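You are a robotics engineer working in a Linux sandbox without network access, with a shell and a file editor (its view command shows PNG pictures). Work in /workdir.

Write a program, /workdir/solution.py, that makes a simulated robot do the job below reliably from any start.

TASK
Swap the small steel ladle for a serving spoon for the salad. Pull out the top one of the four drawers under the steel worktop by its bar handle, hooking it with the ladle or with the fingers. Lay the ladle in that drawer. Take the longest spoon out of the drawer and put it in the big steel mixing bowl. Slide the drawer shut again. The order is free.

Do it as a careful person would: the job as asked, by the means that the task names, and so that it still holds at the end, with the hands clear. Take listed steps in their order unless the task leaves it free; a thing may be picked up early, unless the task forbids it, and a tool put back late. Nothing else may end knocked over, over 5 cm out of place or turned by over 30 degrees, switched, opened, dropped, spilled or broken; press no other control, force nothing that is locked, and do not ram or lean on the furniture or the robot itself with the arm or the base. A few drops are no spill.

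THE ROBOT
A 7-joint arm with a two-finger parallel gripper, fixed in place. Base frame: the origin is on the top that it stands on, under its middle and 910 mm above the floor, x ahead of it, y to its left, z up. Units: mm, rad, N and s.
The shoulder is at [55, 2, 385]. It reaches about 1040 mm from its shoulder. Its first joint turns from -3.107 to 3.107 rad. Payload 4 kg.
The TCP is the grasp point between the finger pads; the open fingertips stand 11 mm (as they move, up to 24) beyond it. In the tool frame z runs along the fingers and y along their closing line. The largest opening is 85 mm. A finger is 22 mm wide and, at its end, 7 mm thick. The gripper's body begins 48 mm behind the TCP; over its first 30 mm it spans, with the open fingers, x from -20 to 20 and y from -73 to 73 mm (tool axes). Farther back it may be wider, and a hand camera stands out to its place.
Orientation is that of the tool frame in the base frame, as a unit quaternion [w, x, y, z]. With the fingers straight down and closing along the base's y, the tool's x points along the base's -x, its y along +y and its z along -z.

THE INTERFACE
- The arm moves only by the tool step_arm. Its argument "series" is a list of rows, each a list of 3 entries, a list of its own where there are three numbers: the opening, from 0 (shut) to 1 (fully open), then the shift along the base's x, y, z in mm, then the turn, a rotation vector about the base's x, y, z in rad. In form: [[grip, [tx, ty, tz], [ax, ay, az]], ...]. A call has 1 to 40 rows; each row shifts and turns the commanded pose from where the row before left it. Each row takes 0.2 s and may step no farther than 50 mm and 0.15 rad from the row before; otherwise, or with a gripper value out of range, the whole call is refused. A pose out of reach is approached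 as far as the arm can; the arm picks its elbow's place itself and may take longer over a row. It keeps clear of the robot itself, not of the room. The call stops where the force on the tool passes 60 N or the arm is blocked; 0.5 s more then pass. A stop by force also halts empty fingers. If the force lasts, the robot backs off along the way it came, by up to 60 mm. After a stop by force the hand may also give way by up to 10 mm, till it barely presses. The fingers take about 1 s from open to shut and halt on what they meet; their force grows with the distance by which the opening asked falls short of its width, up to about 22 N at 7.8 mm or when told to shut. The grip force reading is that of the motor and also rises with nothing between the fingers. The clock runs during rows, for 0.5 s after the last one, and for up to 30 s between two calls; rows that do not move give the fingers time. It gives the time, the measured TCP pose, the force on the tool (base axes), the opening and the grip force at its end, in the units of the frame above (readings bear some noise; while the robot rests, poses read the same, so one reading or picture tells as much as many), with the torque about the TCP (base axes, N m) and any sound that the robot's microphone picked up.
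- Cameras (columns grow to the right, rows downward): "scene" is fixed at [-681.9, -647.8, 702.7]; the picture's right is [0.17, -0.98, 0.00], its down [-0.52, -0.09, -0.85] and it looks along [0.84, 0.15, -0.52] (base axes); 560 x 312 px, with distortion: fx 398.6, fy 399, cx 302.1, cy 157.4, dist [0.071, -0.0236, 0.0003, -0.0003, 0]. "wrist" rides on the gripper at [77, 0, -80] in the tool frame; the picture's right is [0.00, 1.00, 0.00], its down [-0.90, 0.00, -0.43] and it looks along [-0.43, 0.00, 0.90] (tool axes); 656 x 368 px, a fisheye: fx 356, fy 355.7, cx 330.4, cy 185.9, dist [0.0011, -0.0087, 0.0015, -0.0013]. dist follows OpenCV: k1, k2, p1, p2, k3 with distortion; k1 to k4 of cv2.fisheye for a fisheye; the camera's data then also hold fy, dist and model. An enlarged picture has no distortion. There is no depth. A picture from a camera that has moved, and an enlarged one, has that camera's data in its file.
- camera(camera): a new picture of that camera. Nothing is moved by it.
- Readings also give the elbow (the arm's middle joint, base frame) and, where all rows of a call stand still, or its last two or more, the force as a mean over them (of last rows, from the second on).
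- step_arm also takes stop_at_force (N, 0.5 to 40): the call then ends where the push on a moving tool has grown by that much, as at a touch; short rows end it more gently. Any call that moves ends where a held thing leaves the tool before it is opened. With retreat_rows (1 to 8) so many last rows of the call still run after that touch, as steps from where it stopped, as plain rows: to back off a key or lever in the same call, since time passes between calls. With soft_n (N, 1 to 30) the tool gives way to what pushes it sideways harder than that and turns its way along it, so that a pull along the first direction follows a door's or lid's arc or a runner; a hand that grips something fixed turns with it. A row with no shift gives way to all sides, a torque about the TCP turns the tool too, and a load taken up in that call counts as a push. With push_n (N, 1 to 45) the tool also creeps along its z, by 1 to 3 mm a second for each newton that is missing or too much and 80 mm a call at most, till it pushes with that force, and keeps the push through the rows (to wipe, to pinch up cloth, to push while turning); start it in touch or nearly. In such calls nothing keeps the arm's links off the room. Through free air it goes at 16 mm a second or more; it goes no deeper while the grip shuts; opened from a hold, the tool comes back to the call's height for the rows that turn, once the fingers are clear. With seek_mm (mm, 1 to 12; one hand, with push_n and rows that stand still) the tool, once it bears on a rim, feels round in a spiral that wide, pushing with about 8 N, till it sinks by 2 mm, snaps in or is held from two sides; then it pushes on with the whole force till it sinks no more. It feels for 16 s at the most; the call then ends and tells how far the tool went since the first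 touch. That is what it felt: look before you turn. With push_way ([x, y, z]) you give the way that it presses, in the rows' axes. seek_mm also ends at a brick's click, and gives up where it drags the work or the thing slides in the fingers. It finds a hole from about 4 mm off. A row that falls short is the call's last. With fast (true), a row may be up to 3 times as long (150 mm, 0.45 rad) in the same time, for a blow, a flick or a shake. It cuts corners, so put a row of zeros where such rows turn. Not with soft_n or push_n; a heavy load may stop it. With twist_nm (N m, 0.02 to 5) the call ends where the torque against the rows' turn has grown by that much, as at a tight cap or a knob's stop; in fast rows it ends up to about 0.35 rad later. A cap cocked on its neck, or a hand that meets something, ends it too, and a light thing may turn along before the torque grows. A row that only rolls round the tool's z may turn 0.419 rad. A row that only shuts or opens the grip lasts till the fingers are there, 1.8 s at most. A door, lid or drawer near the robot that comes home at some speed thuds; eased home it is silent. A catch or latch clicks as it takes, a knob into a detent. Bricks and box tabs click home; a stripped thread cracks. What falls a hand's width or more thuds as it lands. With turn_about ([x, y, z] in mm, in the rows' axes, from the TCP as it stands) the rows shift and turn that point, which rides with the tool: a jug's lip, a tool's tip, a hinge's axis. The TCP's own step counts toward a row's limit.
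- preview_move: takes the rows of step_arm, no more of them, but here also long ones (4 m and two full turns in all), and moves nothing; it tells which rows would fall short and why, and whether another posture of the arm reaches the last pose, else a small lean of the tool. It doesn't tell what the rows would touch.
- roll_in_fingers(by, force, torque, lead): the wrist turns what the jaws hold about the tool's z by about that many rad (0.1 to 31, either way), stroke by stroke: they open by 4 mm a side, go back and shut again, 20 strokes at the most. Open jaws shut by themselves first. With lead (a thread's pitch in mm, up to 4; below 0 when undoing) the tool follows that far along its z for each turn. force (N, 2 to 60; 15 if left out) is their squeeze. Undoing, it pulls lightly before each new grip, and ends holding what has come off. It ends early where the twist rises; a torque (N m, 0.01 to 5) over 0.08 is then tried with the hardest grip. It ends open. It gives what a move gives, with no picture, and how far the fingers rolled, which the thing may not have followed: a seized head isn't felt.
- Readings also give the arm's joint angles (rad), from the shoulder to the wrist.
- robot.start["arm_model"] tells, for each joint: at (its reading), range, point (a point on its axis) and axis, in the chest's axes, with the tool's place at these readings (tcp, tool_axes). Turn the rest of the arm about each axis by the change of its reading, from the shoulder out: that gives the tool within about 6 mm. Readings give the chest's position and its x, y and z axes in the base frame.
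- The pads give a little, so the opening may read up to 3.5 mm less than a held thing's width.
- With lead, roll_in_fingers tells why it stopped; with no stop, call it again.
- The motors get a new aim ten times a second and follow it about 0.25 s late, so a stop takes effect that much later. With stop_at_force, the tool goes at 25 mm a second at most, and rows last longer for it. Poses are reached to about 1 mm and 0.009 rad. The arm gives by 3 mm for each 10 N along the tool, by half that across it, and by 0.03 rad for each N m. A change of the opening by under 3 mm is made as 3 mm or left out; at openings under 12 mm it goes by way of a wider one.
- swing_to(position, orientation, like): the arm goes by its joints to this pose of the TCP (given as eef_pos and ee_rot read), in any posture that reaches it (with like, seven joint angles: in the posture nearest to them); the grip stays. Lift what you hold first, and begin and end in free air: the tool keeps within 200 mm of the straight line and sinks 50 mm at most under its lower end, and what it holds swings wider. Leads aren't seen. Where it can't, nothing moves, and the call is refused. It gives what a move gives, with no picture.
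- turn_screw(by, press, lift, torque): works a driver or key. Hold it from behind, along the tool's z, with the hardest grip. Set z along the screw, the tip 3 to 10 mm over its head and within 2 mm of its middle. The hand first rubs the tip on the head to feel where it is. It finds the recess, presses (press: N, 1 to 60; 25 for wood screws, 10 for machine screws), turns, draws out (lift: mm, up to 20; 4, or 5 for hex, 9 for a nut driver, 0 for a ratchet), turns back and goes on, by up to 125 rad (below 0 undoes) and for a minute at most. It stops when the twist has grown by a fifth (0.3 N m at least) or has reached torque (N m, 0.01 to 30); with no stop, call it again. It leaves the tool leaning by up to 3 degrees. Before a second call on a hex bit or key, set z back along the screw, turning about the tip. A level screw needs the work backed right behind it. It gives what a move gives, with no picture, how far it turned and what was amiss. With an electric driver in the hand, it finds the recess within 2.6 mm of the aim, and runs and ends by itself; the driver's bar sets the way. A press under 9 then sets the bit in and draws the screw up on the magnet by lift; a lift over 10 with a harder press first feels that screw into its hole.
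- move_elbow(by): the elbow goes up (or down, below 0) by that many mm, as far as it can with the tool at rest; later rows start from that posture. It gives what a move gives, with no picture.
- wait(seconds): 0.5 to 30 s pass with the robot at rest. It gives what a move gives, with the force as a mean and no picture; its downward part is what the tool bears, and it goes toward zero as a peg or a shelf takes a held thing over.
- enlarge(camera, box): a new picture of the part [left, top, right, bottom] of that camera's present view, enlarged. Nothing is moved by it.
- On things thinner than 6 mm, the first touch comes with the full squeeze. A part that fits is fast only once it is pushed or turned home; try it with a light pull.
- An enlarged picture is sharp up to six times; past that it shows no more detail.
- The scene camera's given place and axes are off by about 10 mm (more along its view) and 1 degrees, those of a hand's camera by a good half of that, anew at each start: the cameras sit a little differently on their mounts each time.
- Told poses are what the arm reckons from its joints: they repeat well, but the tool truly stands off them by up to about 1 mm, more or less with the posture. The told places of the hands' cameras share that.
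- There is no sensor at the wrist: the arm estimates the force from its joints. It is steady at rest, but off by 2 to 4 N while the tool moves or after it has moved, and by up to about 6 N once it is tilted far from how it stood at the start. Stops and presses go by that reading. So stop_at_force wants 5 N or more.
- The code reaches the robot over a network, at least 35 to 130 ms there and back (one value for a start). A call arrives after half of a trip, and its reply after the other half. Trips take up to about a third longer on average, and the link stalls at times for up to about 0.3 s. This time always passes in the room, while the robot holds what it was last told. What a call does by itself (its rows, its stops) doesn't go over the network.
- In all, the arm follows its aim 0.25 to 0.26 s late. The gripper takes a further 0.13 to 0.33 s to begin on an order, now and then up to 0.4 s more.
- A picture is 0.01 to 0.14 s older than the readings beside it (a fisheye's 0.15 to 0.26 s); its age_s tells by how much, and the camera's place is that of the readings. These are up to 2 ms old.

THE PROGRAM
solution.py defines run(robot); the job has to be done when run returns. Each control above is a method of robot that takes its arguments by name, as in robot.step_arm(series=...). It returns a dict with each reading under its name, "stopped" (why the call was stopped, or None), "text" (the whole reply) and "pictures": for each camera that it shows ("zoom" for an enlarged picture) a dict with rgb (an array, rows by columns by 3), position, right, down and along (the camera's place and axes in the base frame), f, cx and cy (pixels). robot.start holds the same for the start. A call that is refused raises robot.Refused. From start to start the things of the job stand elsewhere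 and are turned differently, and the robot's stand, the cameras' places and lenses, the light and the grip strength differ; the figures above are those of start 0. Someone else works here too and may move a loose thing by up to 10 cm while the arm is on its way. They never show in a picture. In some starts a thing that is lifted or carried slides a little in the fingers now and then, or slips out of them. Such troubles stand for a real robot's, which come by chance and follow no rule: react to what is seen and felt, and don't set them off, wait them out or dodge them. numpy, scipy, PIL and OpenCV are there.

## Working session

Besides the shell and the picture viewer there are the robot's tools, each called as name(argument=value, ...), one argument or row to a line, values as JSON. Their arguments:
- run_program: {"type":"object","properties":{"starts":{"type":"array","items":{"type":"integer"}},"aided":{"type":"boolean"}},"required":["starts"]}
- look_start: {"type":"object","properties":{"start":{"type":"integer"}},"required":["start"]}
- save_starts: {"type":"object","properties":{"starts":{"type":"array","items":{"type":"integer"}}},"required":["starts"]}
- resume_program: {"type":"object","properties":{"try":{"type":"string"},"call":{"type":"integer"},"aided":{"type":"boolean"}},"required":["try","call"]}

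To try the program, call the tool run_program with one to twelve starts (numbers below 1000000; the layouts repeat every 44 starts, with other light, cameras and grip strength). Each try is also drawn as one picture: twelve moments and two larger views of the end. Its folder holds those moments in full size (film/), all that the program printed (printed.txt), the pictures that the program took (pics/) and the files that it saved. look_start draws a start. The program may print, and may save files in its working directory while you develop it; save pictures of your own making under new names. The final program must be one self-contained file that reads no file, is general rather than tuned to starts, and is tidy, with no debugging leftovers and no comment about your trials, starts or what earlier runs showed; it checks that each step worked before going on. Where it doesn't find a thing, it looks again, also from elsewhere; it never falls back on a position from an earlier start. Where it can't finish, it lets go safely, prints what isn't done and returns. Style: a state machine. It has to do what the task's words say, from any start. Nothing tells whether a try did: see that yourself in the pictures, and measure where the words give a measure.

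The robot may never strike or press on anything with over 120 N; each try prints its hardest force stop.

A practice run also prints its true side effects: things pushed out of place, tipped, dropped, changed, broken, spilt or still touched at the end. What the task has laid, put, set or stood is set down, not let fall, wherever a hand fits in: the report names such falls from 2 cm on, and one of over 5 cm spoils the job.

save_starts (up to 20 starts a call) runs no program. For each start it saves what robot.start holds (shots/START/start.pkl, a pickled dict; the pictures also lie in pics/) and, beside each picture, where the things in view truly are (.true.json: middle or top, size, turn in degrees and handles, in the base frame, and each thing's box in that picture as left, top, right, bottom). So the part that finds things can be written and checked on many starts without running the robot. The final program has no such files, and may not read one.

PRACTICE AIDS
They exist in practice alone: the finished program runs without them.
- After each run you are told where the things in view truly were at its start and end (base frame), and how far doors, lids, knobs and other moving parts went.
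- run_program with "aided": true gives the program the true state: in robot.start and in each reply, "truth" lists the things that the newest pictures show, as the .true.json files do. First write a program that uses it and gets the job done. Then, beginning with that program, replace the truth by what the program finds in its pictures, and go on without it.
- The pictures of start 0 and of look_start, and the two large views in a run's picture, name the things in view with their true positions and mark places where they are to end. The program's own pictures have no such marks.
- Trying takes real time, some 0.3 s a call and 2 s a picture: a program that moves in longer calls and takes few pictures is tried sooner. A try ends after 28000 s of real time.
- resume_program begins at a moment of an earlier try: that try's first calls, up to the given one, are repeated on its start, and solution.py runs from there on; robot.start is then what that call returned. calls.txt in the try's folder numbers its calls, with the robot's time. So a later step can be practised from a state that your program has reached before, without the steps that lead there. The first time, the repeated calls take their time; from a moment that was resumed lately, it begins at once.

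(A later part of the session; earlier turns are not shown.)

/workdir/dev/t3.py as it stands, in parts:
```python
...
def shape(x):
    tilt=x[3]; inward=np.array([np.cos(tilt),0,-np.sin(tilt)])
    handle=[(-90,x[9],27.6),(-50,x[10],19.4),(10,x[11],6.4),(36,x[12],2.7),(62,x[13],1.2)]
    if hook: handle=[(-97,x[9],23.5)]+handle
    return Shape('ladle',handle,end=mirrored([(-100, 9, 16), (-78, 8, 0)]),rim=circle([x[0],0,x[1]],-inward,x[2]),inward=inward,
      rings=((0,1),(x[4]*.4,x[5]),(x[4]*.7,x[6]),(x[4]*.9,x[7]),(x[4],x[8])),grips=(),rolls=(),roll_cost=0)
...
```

```bash
cd /workdir; cat dev/p_job.py
```

```text
# ---------------------------------------------------------------- the job

State = enum.Enum("State", "SURVEY FIND_DRAWER FIND_THINGS UNLATCH DRAW_OUT TAKE_SPOON PUT_SPOON TAKE_LADLE LAY_LADLE "
                           "SHUT_DRAWER WITHDRAW DONE")
MAX_TRIES = 5
# For trouble in a state: the state to try again from, and the state to go on with once the tries are used up.
ON_TROUBLE = {
    State.SURVEY: (State.SURVEY, State.DONE),
    State.FIND_DRAWER: (State.SURVEY, State.DONE),
    State.FIND_THINGS: (State.FIND_THINGS, State.DONE),
    State.UNLATCH: (State.UNLATCH, State.SHUT_DRAWER),
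    State.DRAW_OUT: (State.DRAW_OUT, State.SHUT_DRAWER),
    State.TAKE_SPOON: (State.TAKE_SPOON, State.TAKE_LADLE),
    State.PUT_SPOON: (State.TAKE_SPOON, State.TAKE_LADLE),
    State.TAKE_LADLE: (State.TAKE_LADLE, State.SHUT_DRAWER),
    State.LAY_LADLE: (State.TAKE_LADLE, State.SHUT_DRAWER),
    State.SHUT_DRAWER: (State.SHUT_DRAWER, State.WITHDRAW),
    State.WITHDRAW: (State.WITHDRAW, State.DONE),
}


# A place in the counter's frame to look at: from how far, how much slanting into the counter, and with the whole lens?
View = collections.namedtuple("View", "place distance slant wide", defaults=(0.0, False))


class Job:
    """The state machine. Each state is a method that checks its own result and returns the next state."""

    def __init__(self, robot):
        self.robot = robot
        self.arm = Arm(robot)
        self.room = Room(self.arm)
        self.mount = np.zeros(6)
        self.told_places = []       # where on the hand each picture had the camera
        self.tries = collections.Counter()      # how often each state ran into trouble
        self.fumbles = collections.Counter()    # how often in a row the fingers got no hold of each utensil
        self.pictures = []          # the newest round of pictures
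        self.missed = None          # the shape that the last search did not find
        self.side = None            # on which side of the robot, along the counter, the job lies
        self.aim = np.inf           # the ends of the utensil that the fingers last went for
        self.release = None         # the tool pose at which to let go of a held thing
        self.way_back = []          # tool poses that take a held thing back to where it lay
        self.ladle_laid = False
        self.drawer_shut = True

    def run(self):
        state = State.SURVEY
        while state is not State.DONE:
            try:
                state = getattr(self, state.name.lower())()
            except (Trouble, self.robot.Refused) as trouble:
                print(f"{state.name}: {trouble}")
                self.get_clear()
                self.tries[state] += 1
                state = ON_TROUBLE[state][self.tries[state] >= MAX_TRIES]
        undone = [words for words, done in (("the longest spoon is not in the bowl", self.room.spoon_in_bowl),
                                            ("the ladle is not laid in the drawer", self.ladle_laid),
                                            ("the drawer is not shut", self.drawer_shut)) if not done]
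        print("Not done: " + "; ".join(undone) + "." if undone else "Done.")

    # ------------------------------------------------------------ moving

    def go(self, p, R):
        """Rises as far as need be, goes across and comes down. The way across is planned anew once raised."""
        arm = self.arm
        for _ in range(7):
            route = plan_route(arm, self.room, p, R, arm.held)
            if route is None:
                break
            if arm.miss(route.start, arm.R) < 8:
                arm.travel(route.goal, R, route.arch)
                arm.line(p, R)
                return
            arm.line(route.start)
        raise OutOfReach("no way there is clear")

    def approach(self, p, R, slow, force=8.0):
        """The last stretch to a pose, slowly and ready for a touch; how far short of it the tool stays."""
        self.arm.line(p + slow, R, step=25)
        self.arm.follow([(p, R)], step=5, stop_at_force=force)
        return float(np.linalg.norm(self.arm.p - p))

    def back_off(self, distance):
        self.arm.line(self.arm.p - distance * self.arm.R[:, 2], step=25)

    def let_go(self, opening):
        """Lets go of the held thing, draws the hand back, and gives where the thing was left."""
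        thing, self.arm.held = self.arm.held.carried(self.arm.p, self.arm.R), None
        self.arm.set_opening(opening)
        self.back_off(110)
        return thing

    def get_clear(self):
        """After trouble: takes a held thing back to where it lay, and draws the empty hand away."""
        arm, failures = self.arm, (Trouble, self.robot.Refused)
        with contextlib.suppress(*failures):
            if arm.held is not None:
                self.go(*self.way_back[0])
                arm.follow(self.way_back[1:-1], step=20)
                self.approach(*self.way_back[-1], self.way_back[-2][0] - self.way_back[-1][0])
                self.let_go(PICK_OPENING)
                return
        with contextlib.suppress(*failures):
            if arm.held is not None:
                arm.follow([(arm.p + (FLOOR - arm.p[2]) * UP, arm.R)], step=5, stop_at_force=8)
        arm.held = None
        with contextlib.suppress(*failures):
            if arm.grip == 0 and arm.opening > EMPTY:
                arm.set_opening(HANDLE_OPENING)
            if self.room.frame is not None and arm.p[2] < 200:
                self.back_off(90)
        with contextlib.suppress(*failures):
            if arm.p[2] < 60:
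                arm.line(arm.p + 60 * UP)

    # ------------------------------------------------------------ looking

    def snap(self, wide):
        """What the hand camera shows once the arm has come to rest: all of it, or its middle square enlarged.

        Wherever on the hand the camera is told to sit, its place is given as at CAMERA_PLACE: mounts count from there.
        """
        arm, (height, width, _) = self.arm, self.robot.start["pictures"]["wrist"]["rgb"].shape
        arm.note(self.robot.wait(seconds=0.5))
        if wide:
            shot = self.robot.camera(camera="wrist")["pictures"]["wrist"]
        else:
            box = [(width - height) // 2, 0, (width + height) // 2, height]
            shot = self.robot.enlarge(camera="wrist", box=box)["pictures"]["zoom"]
        self.told_places.append((shot["position"] - arm.p) @ arm.R)
        return dict(shot, position=shot["position"] + arm.R @ (CAMERA_PLACE - np.mean(self.told_places, axis=0)))

    def picture(self, wide=False):
        picture, held = Picture(self.snap(wide), self.mount, self.arm.opening), self.arm.held
        if held is not None:
            picture.hide(held.at(held.shape.head))
        return picture

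    def look(self, views):
        """Pictures of the views that are in reach. Empty fingers open wide there, to be out of the picture."""
        self.pictures, frame = [], self.room.frame
        for view in views:
            pose = plan_view(self.arm, self.room, frame.at(*view.place), view.distance, view.slant * frame.y - UP)
            if pose is not None:
                with contextlib.suppress(OutOfReach):
                    self.go(*pose)
                    if self.arm.held is None and self.arm.grip < 1:
                        self.arm.set_opening(FULL_OPENING)
                    self.pictures.append(self.picture(view.wide))
        return self.pictures

    def search(self, find, *rounds):
        """Takes the views of one round after another till find gives something for a round's pictures; else None."""
        found = (find(pictures) for pictures in map(self.look, rounds) if pictures)
        return next((result for result in found if result is not None), None)

    def worktop_views(self):
        """Rounds of views that cover more and more of the worktop."""
        return ([View((x * self.side, 170, 0), 500) for x in (-190, 190)],
                [View((x * self.side, 140, 0), 420, 0.35) for x in (130, -130)],
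                [View((x * self.side, 200, 0), 480) for x in (-430, 430)])

    def drawer_views(self):
        """Rounds of views of the open drawer: from above, then slanting in under the worktop."""
        middle = (FRONT_WALL - self.room.pulled + EDGE) / 2
        return ([View((x * self.side, middle, FLOOR), 460) for x in (-110, 110)],
                [View((0, EDGE - 50, FLOOR), 480, 0.6)],
                [View((x * self.side, EDGE, FLOOR), 400, 0.9) for x in (-130, 130)])

    def inspect(self, thing):
        """Looks from close by at where a utensil is thought to lie; gives it as it is seen, and how well it shows."""
        room, height = self.room, thing.ground()
        for _ in range(2):
            x, y, _ = room.frame.local(thing.ends().mean(axis=0))
            hidden = room.frame.local(thing.at(thing.shape.points))[:, 1].max() - EDGE + 25 if height == FLOOR else 0
            slant = max(hidden, 0) / 110 + 0.1 * (sum(self.tries.values()) % 3)
            views = ([View((x, y, height), 360, slant + more)] for more in (0, 0.25, 0.5))
            seen, quality = self.search(lambda pictures: find_lying(thing.shape, pictures, room, height, thing),
                                        *views) or (None, 0.0)
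            if quality < MAYBE or np.linalg.norm(seen.origin - thing.origin) < 40:
                break
            thing = seen
        return seen, quality

    def confirm(self, thing, quality):
        """Inspects a utensil that is believed in this much; the belief stands if it is seen to lie just so."""
        seen, close = self.inspect(thing)
        agrees = close > MAYBE and np.abs(seen.ends() - thing.ends()).max() < 18
        return seen, max(close, quality) if agrees else close

    def seek(self, shape, rounds, expected=None):
        """A lying utensil, checked from close by: the first that surely shows, else the likeliest; or None.

        Once a search has missed it, it may show less well.
        """
        best = (None, LIKELY - 0.05 * (self.missed is shape))
        if expected is not None:
            best = highest([best, self.inspect(expected)])
        for views in rounds:
            if best[1] > SURE:
                break
            thing, quality = find_lying(shape, self.look(views), self.room, views[0].place[2])
            if quality > MAYBE:
                best = highest([best, self.confirm(thing, quality)])
        self.missed = shape if best[0] is None else None
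        return best[0]

    def seek_bowl(self):
        room = self.room
        rounds = [] if room.bowl is None else [[View(room.frame.local(room.bowl.top), 400)]]
        bowl = self.search(lambda pictures: find_bowl(pictures, room), *rounds, *self.worktop_views())
        if bowl is None:
            raise Trouble("the mixing bowl is not to be seen")
        room.bowl = bowl

    def seek_spoon_in_bowl(self):
        """Looks into the bowl and notes whether the spoon is in it."""
        def find(pictures):
            room.bowl = find_bowl(pictures, room) or room.bowl
            return find_in_bowl(pictures[0], room)

        room = self.room
        place = room.frame.local(room.bowl.top)
        room.spoon_in_bowl = self.search(find, [View(place, 400)], [View(place, 350, 0.3)])
        return room.spoon_in_bowl

    def measure_pull(self):
        """How far the drawer is out. What the arm reckons is finer than a picture, so it stands if that agrees."""
        room = self.room
        views = ((room.pulled, 0.35 if room.pulled < 60 else 0.1), (room.pulled, 0.7), (100, 0.4), (330, 0.2))
        seen = self.search(lambda pictures: find_pull(pictures[0], room.frame),
                           *([View((0, -out, BAR_HEIGHT), 340, slant)] for out, slant in views))
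        if seen is None:
            raise Trouble("the drawer's handle is not to be seen")
        if abs(seen - room.pulled) > 7:
            room.pulled = max(seen, 0.0)
        return room.pulled

    # ------------------------------------------------------------ picking up and putting down

    def plan_take(self, thing, height, plan_release):
        """A grasp of a utensil, the poses that lift it to this height, and the pose at which to let it go; or None.

        After a fumble the fingers go for another part of the handle, and lower.
        """
        fumbles = self.fumbles[thing.shape]
        favourite = thing.shape.grips[fumbles % 2]
        grips = [(u, 0.4 * abs(u - favourite) + 300 * crowding(self.pictures, thing, u)) for u in thing.shape.grips]
        for p, R in itertools.islice(grasps(self.arm, self.room, thing, grips, 1.5 - 0.7 * min(fumbles, 3)), 100):
            held = thing.in_tool(p, R)
            lift = plan_lift(self.arm, self.room, held, p, R, height)
            release = lift and plan_release(thing, held)
            if release:
                return p, R, lift, release
        return None

    def draw_near(self, thing):
        """Draws a utensil from under the worktop, or from too far off, and gives about where it is then."""
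        arm, planners = self.arm, (plan_draw, plan_rake) if thing.ground() == FLOOR else (plan_fetch,)
        drag = next(filter(None, (planner(arm, self.room, thing) for planner in planners)), None)
        if drag is None:
            raise Trouble(f"the {thing.shape.name} is out of reach")
        arm.set_opening(drag.opening)
        self.go(drag.p + drag.away, drag.R)
        if self.approach(drag.p, drag.R, 50 * unit(drag.away), force=6) > 10:
            raise Trouble("the fingers met something on their way down")
        arm.set_opening(0)
        arm.follow([(arm.p + drag.shift, drag.last_R)], step=4, stop_at_force=12)
        drawn = arm.p - drag.p
        arm.set_opening(drag.opening)
        arm.line(arm.p + 5 * UP + 0.2 * drag.away)
        arm.line(arm.p + 0.7 * drag.away, step=25)
        return Utensil(thing.shape, thing.origin + drawn * [1, 1, 0], thing.axes)

    def take(self, thing, height, plan_release):
        """Takes a utensil by its handle and lifts it to this height.

        A look before the fingers shut checks that it still lies there, unless it was just found there a second time.
        """
        arm, name = self.arm, thing.shape.name
        plan = self.plan_take(thing, height, plan_release)
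        for _ in range(4):
            if plan is None:
                thing, quality = self.inspect(self.draw_near(thing))
                if quality < LIKELY:
                    raise Trouble(f"the {name} is no longer to be seen")
                plan = self.plan_take(thing, height, plan_release)
        if plan is None:
            raise Trouble(f"no grasp of the {name} is in reach")
        p, R, lift, self.release = plan
        arm.set_opening(PICK_OPENING)
        self.go(p - HOVER * R[:, 2], R)
        self.fumbles[thing.shape] += 1
        self.close_in(p, R)
        seen_again, self.aim = np.abs(thing.ends() - self.aim).max() < 10, thing.ends()
        if not seen_again and not handle_shows(self.picture(wide=True), thing):
            raise Trouble(f"the {name} does not lie between the fingers as planned")
        if not EMPTY < arm.set_opening(0) < 22:
            raise Trouble(f"the fingers did not shut on the {name}'s handle")
        arm.held, self.way_back = thing.in_tool(p, R), lift[::-1] + [(p, R)]
        for poses, step in ((lift[:1], 8), (lift[1:], 25)):
            if not arm.follow(poses, step):
                raise Trouble(f"the {name} does not come free")
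            self.fumbles[thing.shape] = 0

    def close_in(self, p, R):
        """Brings the fingers down round a handle; a leaning hand narrows them on the way to keep them off the top."""
        slow = -60 * R[:, 2]
        for opening in CLOSING_STEPS:
            back = max(lowest_point(p, R, CLOSING_STEPS[-1]) - lowest_point(p, R, opening), 0) / -R[2, 2]
            self.arm.set_opening(opening)
            if self.approach(p - back * R[:, 2], R, slow + back * R[:, 2]) > 6:
                raise Trouble("the fingers met something on their way down")
            if back < 1:
                return
            slow = self.arm.p - p

    def lower_spoon(self, p, R, watch):
        """Lowers the spoon stretch by stretch while the bowl shows in its place; True if it may be let go then."""
        def stayed():
            return not watch or bowl_shows(self.picture(wide=True), self.room)

        for height in (110, 75, 40, 0):
            if not stayed():
                return False
            if not self.arm.follow([(p + height * UP, R)], step=5, stop_at_force=8):
                break
        return np.linalg.norm(self.arm.p - p) < 40 and stayed()

    # ------------------------------------------------------------ states

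    def survey(self):
        """Looks down from high up where the scene camera points, for the hand camera's mount and the top's edge."""
        arm, start, room = self.arm, self.robot.start["pictures"], self.room
        scene = start["scene"]
        aim = scene["position"] - scene["along"] * scene["position"][2] / scene["along"][2]
        attempt = self.tries[State.SURVEY] + self.tries[State.FIND_DRAWER]
        bearing = np.arctan2(aim[1], aim[0]) + 0.15 * attempt * (-1) ** attempt
        shots = []
        for out in (heading(bearing + offset) for offset in (-0.3, 0.3, 0.0)):
            pose = camera_pose(arm.shoulder * [1, 1, 0] + 430 * out + 530 * UP, -UP, out)
            (arm.travel if room.frame is None else self.go)(*pose)
            shots.append(self.snap(wide=True))
        mount = find_mount([Picture(shot, self.mount, None) for shot in shots + [start["wrist"]]])
        eye, p, R = Picture(shots[-1], mount, None).eye, arm.p, arm.R
        for spin in (turn(out, 0.65 * np.sign(arm.joints[0])), turn(UP, 1.5)):
            arm.travel(eye + spin @ (p - eye), spin @ R)
            shots.append(self.snap(wide=True))
        *downwards, aside, spun = (Picture(shot, mount, arm.opening) for shot in shots)
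        self.mount = find_turn(downwards[-1], spun, aside, mount)
        for picture in downwards + [spun]:
            picture.set_mount(self.mount)
        room.frame = find_edge(downwards + [spun])
        if room.frame is None:
            raise Trouble("the worktop's edge is not to be seen")
        self.side = np.sign(np.dot(aim, room.frame.x))
        return State.FIND_DRAWER

    def find_drawer(self):
        """Looks along the front under the worktop for the stack of four drawers."""
        room = self.room
        along = self.search(lambda pictures: find_drawers(pictures[0], room.frame),
                            *([View((x * self.side, 0, -160), 430, 1.0, wide=True)] for x in (560, 750, 350)))
        if along is None:
            raise Trouble("the drawers are not to be seen")
        room.frame = Frame(room.frame.at(along, 0, 0), room.frame.y)
        return State.FIND_THINGS

    def find_things(self):
        """Looks over the worktop, sets the frame right by its edge, and finds the bowl and the ladle."""
        room, pictures = self.room, self.look(self.worktop_views()[0])
        if pictures:
            room.frame = fit_edge(pictures, room.frame)
            room.bowl = find_bowl(pictures, room)
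        if room.bowl is None:
            self.seek_bowl()
        ladle, quality = find_lying(LADLE, pictures, room, 0.0)
        room.ladle = ladle if quality > SURE else self.seek(LADLE, self.worktop_views())
        if room.ladle is None:
            raise Trouble("the ladle is not to be seen")
        return State.UNLATCH

    def unlatch(self):
        """Takes the bar between the fingers and pulls the drawer off its catch, far enough to hook it from above."""
        arm, room = self.arm, self.room
        if self.measure_pull() > UNLATCHED - 15:
            return State.DRAW_OUT
        moves = HandleMoves(arm, room)
        angles = moves.pinch_angles(UNLATCHED)
        p, R = moves.pinch(*angles, room.pulled)
        arm.set_opening(HANDLE_OPENING)
        self.go(p - 100 * R[:, 2], R)
        if self.approach(p, R, -35 * R[:, 2], force=12) > 6 or not 7 < arm.set_opening(0) < 16:
            raise Trouble("the fingers did not get round the bar")
        self.drawer_shut = False
        off_catch = moves.pinch(*angles, min(room.pulled + 50, UNLATCHED))
        if arm.follow([off_catch], step=3):
            arm.follow([moves.pinch(*angles, UNLATCHED)], step=12, start=off_catch)
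        room.pulled += np.dot(p - arm.p, room.frame.y)
        arm.set_opening(HANDLE_OPENING)
        self.back_off(70)
        if self.measure_pull() < UNLATCHED - 15:
            raise Trouble("the drawer did not follow the hand")
        return State.DRAW_OUT

    def draw_out(self):
        """Hooks the shut fingers behind the bar and draws the drawer out as far as the arm can push it back from."""
        arm, room = self.arm, self.room
        moves = HandleMoves(arm, room)
        goal = moves.longest_pull()
        if self.tries[State.DRAW_OUT] and self.measure_pull() > goal - 25:
            return State.TAKE_SPOON
        p, R = moves.hook(room.pulled, gap=4)
        arm.set_opening(0)
        self.go(p - 80 * R[:, 2], R)
        if self.approach(p, R, -40 * R[:, 2], force=10) > 6:
            raise Trouble("the fingers did not get behind the bar")
        path = [moves.hook(pulled) for pulled in np.linspace(room.pulled + 15, goal - 20, 5)]
        if arm.follow(path, step=14):
            arm.follow([moves.hook(goal - 3)], step=5, stop_at_force=12, start=path[-1])
        room.pulled += np.dot(p - arm.p, room.frame.y)
        arm.follow([(arm.p + 2 * room.frame.y, arm.R)])
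        self.back_off(110)
        if self.measure_pull() < goal - 25:
            raise Trouble("the drawer did not come all the way")
        return State.TAKE_SPOON

    def take_spoon(self):
        """Looks where the bowl is by now and that it is empty, then takes the spoon from wherever it lies."""
        arm, room = self.arm, self.room
        if self.seek_spoon_in_bowl():
            return State.TAKE_LADLE
        spoon = self.seek(SPOON, self.drawer_views() + self.worktop_views())
        if spoon is None:
            raise Trouble("the longest spoon is not to be seen")
        self.take(spoon, 170, lambda _, held: plan_lean(arm, room, held))
        return State.PUT_SPOON

    def put_spoon(self):
        """Leans the spoon in the bowl, watching the bowl unless a look from afar has just shown that it stayed."""
        arm, room, moved = self.arm, self.room, np.inf
        for _ in range(4):
            pose = plan_lean(arm, room, arm.held)
            if pose is None:
                raise Trouble("the bowl is out of reach with this hold of the spoon")
            p, R = pose
            self.go(p + 150 * UP, R)
            if self.lower_spoon(p, R, watch=moved > 6):
                break
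            arm.line(p + 150 * UP, R, step=15)
            before = room.bowl
            self.seek_bowl()
            moved = np.linalg.norm(room.bowl.top - before.top)
        else:
            raise Trouble("the spoon does not go into the bowl")
        room.spoon_in_bowl = self.let_go(30)
        if not self.seek_spoon_in_bowl():
            raise Trouble("the spoon is not to be seen in the bowl")
        return State.TAKE_LADLE

    def take_ladle(self):
        """Maps the free part of the drawer's floor, then takes the ladle from wherever it lies."""
        room = self.room
        from_above, *slanting = self.drawer_views()
        floor_map = self.search(lambda pictures: FloorMap(pictures, room), from_above)
        if floor_map is None:
            raise Trouble("the drawer's floor is not to be seen")
        room.first_floor_map = room.first_floor_map or floor_map
        ladle = self.seek(LADLE, (from_above, *self.worktop_views(), *slanting), room.ladle)
        if ladle is None:
            raise Trouble("the ladle is not to be seen")
        room.ladle = ladle
        self.take(ladle, 110, lambda thing, held: plan_lay(self.arm, room, thing, held, floor_map))
        return State.LAY_LADLE

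    def lay_ladle(self):
        p, R = self.release
        self.go(p + (130 - p[2]) * UP, R)
        self.approach(p, R, 35 * UP)
        _, quality = self.confirm(self.let_go(PICK_OPENING), SURE)
        if quality < LIKELY and self.seek(LADLE, self.drawer_views()) is None:
            raise Trouble("the ladle is not to be seen in the drawer")
        self.ladle_laid = True
        return State.SHUT_DRAWER

    def shut_drawer(self):
        """Pushes on the bar with the shut fingers, and eases the drawer home till its catch clicks."""
        arm, room = self.arm, self.room
        if self.drawer_shut:
            return State.WITHDRAW
        if not self.ladle_laid and room.ladle.sticks_out():
            print("SHUT_DRAWER: the ladle sticks out of the drawer")
            return State.WITHDRAW
        moves, force = HandleMoves(arm, room), min(25 + 8 * self.tries[State.SHUT_DRAWER], 40)
        lean = moves.push_lean(self.measure_pull()) or 0.7
        p, R = moves.push(lean, room.pulled, gap=9)
        arm.set_opening(0)
        self.go(p - 100 * R[:, 2], R)
        if self.approach(p, R, -40 * R[:, 2], force=10) > 6:
            raise Trouble("the fingers did not get in front of the bar")
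        path = [moves.push(lean, pulled) for pulled in np.linspace(room.pulled + 9, min(room.pulled + 9, 25), 6)]
        if arm.follow(path, step=14):
            arm.follow([moves.push(lean, -25)], step=4, stop_at_force=force, start=path[-1])
        pressed_home = arm.clicked or force == 40
        room.pulled = 0.0 if arm.clicked else max(room.pulled + 7 + np.dot(p - arm.p, room.frame.y), 0.0)
        arm.line(arm.p - 15 * room.frame.y - 80 * arm.R[:, 2], step=25)
        if self.measure_pull() > SHUT or not pressed_home:
            raise Trouble("the drawer is not home")
        self.drawer_shut = True
        return State.WITHDRAW

    def withdraw(self):
        """Ends high over the bowl, with a last look that the spoon is still in it."""
        self.seek_spoon_in_bowl()
        return State.DONE


def run(robot):
    Job(robot).run()
```

```bash
cd /workdir; cat dev/plain.py dev/mont.py dev/build.sh; cat /tmp/h1092.py; sed -n 55,135p runs/072_start1104/calls.txt | cut -c1-160
```

```text
"""replays of tries that saved no finds"""
exec(open('/workdir/dev/lib.py').read())
class Plain:
    def __init__(s,r,pulled):
        s.dir=sorted(glob.glob(f'/workdir/runs/*{r}'))[-1]; s.start=int(s.dir.split('start')[1]); s.arm,s.room=layout(s.start%44); s.room.pulled=pulled
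        f=f'/tmp/mount{s.start}.pkl'; W=sorted(glob.glob(s.dir+'/pics/*wrist.png'))
        if not os.path.exists(f):
            shots=[s.data(x) for x in W[1:6]]; m=find_mount([Picture(x,np.zeros(6),None) for x in shots[:3]+[s.data(W[0])]])
            *down,aside,spun=(Picture(x,m,85.) for x in shots); m=find_turn(down[-1],spun,aside,m); pickle.dump(m,open(f,'wb'))
        s.mount=pickle.load(open(f,'rb'))
    def data(s,f): return {k:v for k,v in load(f).items() if v is not None}
    def pic(s,n): return Picture(s.data(glob.glob(s.dir+f'/pics/{n:03d}_*.png')[0]),s.mount,85.)
def parts(p,room,z,g): return match([unhidden(p,room,z)],functools.partial(utensil_model,g.shape,7.),g.origin,g.axes,1.)[0]
import sys, cv2, numpy as np
def mont(files, out, cols=3, labels=None, scale=1.0):
    ims=[cv2.imread(f) if isinstance(f,str) else f for f in files]
    ims=[cv2.resize(i,None,fx=scale,fy=scale,interpolation=cv2.INTER_AREA if scale<1 else cv2.INTER_CUBIC) if scale!=1 else i for i in ims]
    h=max(i.shape[0] for i in ims); w=max(i.shape[1] for i in ims)
    rows=(len(ims)+cols-1)//cols
    M=np.zeros((rows*h,cols*w,3),np.uint8)
    for k,i in enumerate(ims):
        i=i.copy()
        if i.ndim==2: i=cv2.cvtColor(i,cv2.COLOR_GRAY2BGR)
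        if labels: cv2.putText(i,str(labels[k]),(4,16),0,0.55,(0,0,255),2)
        M[(k//cols)*h:(k//cols)*h+i.shape[0],(k%cols)*w:(k%cols)*w+i.shape[1]]=i
    cv2.imwrite(out,M)
if __name__=='__main__':
    mont(sys.argv[3:],sys.argv[1],int(sys.argv[2]),[f.split('/')[-1][:-4] for f in sys.argv[3:]])
#!/bin/bash
# usage: build.sh truth|shadow|real|final
cd /workdir
if [ "$1" = final ]; then cat dev/head.txt dev/p_motion.py dev/p_plan.py dev/p_see.py dev/p_job.py | grep -v '^ *NOTE' > solution.py
else (cat dev/p_motion.py dev/p_plan.py dev/p_see.py dev/p_job.py; echo "MODE='$1'"; cat dev/truth.py dev/wrap.py) > solution.py; fi
python -c "compile(open('solution.py').read(),'s','exec')"
import pickle,numpy as np
s=pickle.load(open('/workdir/shots/36/start.pkl','rb')); L=lambda a:np.round(a,5).tolist(); sc=s['pictures']['scene']
print(f'''
def run(robot):
    robot.start.setdefault('arm_model',{s['arm_model']})
    sp=Spy(robot); j=W.job=Job(sp); r=j.room
    rep=robot.camera(camera='scene'); W.T.update({{t['name']:t for t in rep.get('truth',[])}})
    F=Frame([650.,-158.],[0,1.,0]) if 'top drawer' not in W.T else _truth_frame()
    for n,(x,y,a,b) in enumerate(((803,-344,140,24),(675,-345,175,45),(611,-353,175,45),(547,-345,190,26),(483,-353,190,26))): W.T[f'o{{n}}']=dict(name='o',centre=[x,y,-140],size=[a,b,20],yaw=90)
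    r.frame=F; r.pulled=455.5; r.bowl=Bowl([520.,40.]); r.first_floor_map=TrueMap([],r); print(F.origin)
    r.spoon_in_bowl=r.bowl.holding(leaning_spoon(.67,0),np.radians(110))
    r.ladle=Utensil.lying(LADLE,np.array([721.,-182.,FLOOR]),np.pi)
    robot.start['pictures']={{'wrist':robot.camera(camera='wrist')['pictures']['wrist'],'scene':dict(position=np.array({L(sc['position'])}),along=np.array({L(sc['along'])}))}}
    j.drawer_shut=False
    def again():
        r.frame=F; return State.TAKE_LADLE
    j.find_drawer=again
    try: j.run()
    except Exception as e:
        import traceback; print('CRASH',repr(e),[f'{{f.name}}:{{f.lineno}}' for f in traceback.extract_tb(e.__traceback__)][-5:])
    _pickle.dump(dict(finds=W.finds,pics=W.pics),open('finds.pkl','wb'))
''')
55 110.4 s step_arm
56 112.4 s step_arm
57 115.0 s swing_to
58 117.4 s swing_to
59 119.4 s step_arm
60 120.5 s wait
61 120.7 s enlarge
62 123.2 s swing_to
63 125.3 s swing_to
64 126.4 s wait
65 126.5 s enlarge
66 130.1 s step_arm
67 131.2 s wait
68 131.3 s enlarge
69 135.8 s swing_to
70 137.0 s wait
71 137.1 s enlarge
72 139.3 s swing_to
73 141.4 s swing_to
74 142.6 s wait
75 142.7 s enlarge
76 148.3 s swing_to
77 149.4 s wait
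78 149.5 s enlarge
79 154.2 s step_arm
80 157.2 s swing_to
81 158.8 s step_arm
82 160.5 s step_arm
83 163.9 s step_arm
84 165.0 s wait
85 165.1 s camera
86 166.8 s step_arm
87 168.9 s step_arm
88 170.9 s step_arm
89 172.7 s step_arm
90 175.4 s swing_to
91 177.4 s swing_to
92 179.4 s step_arm
93 180.6 s wait
94 180.7 s enlarge
95 184.3 s swing_to
96 185.5 s wait
97 185.6 s enlarge
98 189.5 s swing_to
99 190.6 s wait
100 190.8 s enlarge
101 194.1 s swing_to
102 196.4 s swing_to
103 197.5 s wait
104 197.6 s enlarge
105 206.0 s swing_to
106 207.1 s wait
107 207.3 s enlarge
108 212.6 s swing_to
109 213.7 s wait
110 213.8 s enlarge
111 216.6 s swing_to
112 217.7 s wait
113 217.8 s enlarge
114 225.6 s swing_to
115 227.7 s swing_to
116 229.8 s swing_to
117 231.0 s wait
118 231.1 s enlarge
119 233.1 s swing_to
120 235.1 s swing_to
121 236.2 s wait
122 236.3 s enlarge
123 244.5 s swing_to
124 245.7 s wait
125 245.8 s enlarge
126 248.2 s swing_to
127 250.5 s swing_to
128 251.6 s wait
129 251.8 s enlarge
130 259.4 s swing_to
131 261.3 s swing_to
132 262.4 s wait
133 262.5 s enlarge
134 268.6 s swing_to
135 270.8 s swing_to
```

```bash
cd /workdir; P=runs/072_start1104/pics; python dev/mont.py dev/m.png 3 $P/099_zoom.png $P/121_zoom.png $P/125_zoom.png $P/129_zoom.png $P/133_zoom.png $P/136_zoom.png; python -c "
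import cv2; i=cv2.imread('/workdir/dev/m.png'); print(i.shape)
if i.shape[1]>1700: cv2.imwrite('/workdir/dev/m.png',cv2.resize(i,None,fx=1700/i.shape[1],fy=1700/i.shape[1],interpolation=cv2.INTER_AREA))"
```

```text
(1312, 1968, 3)
```

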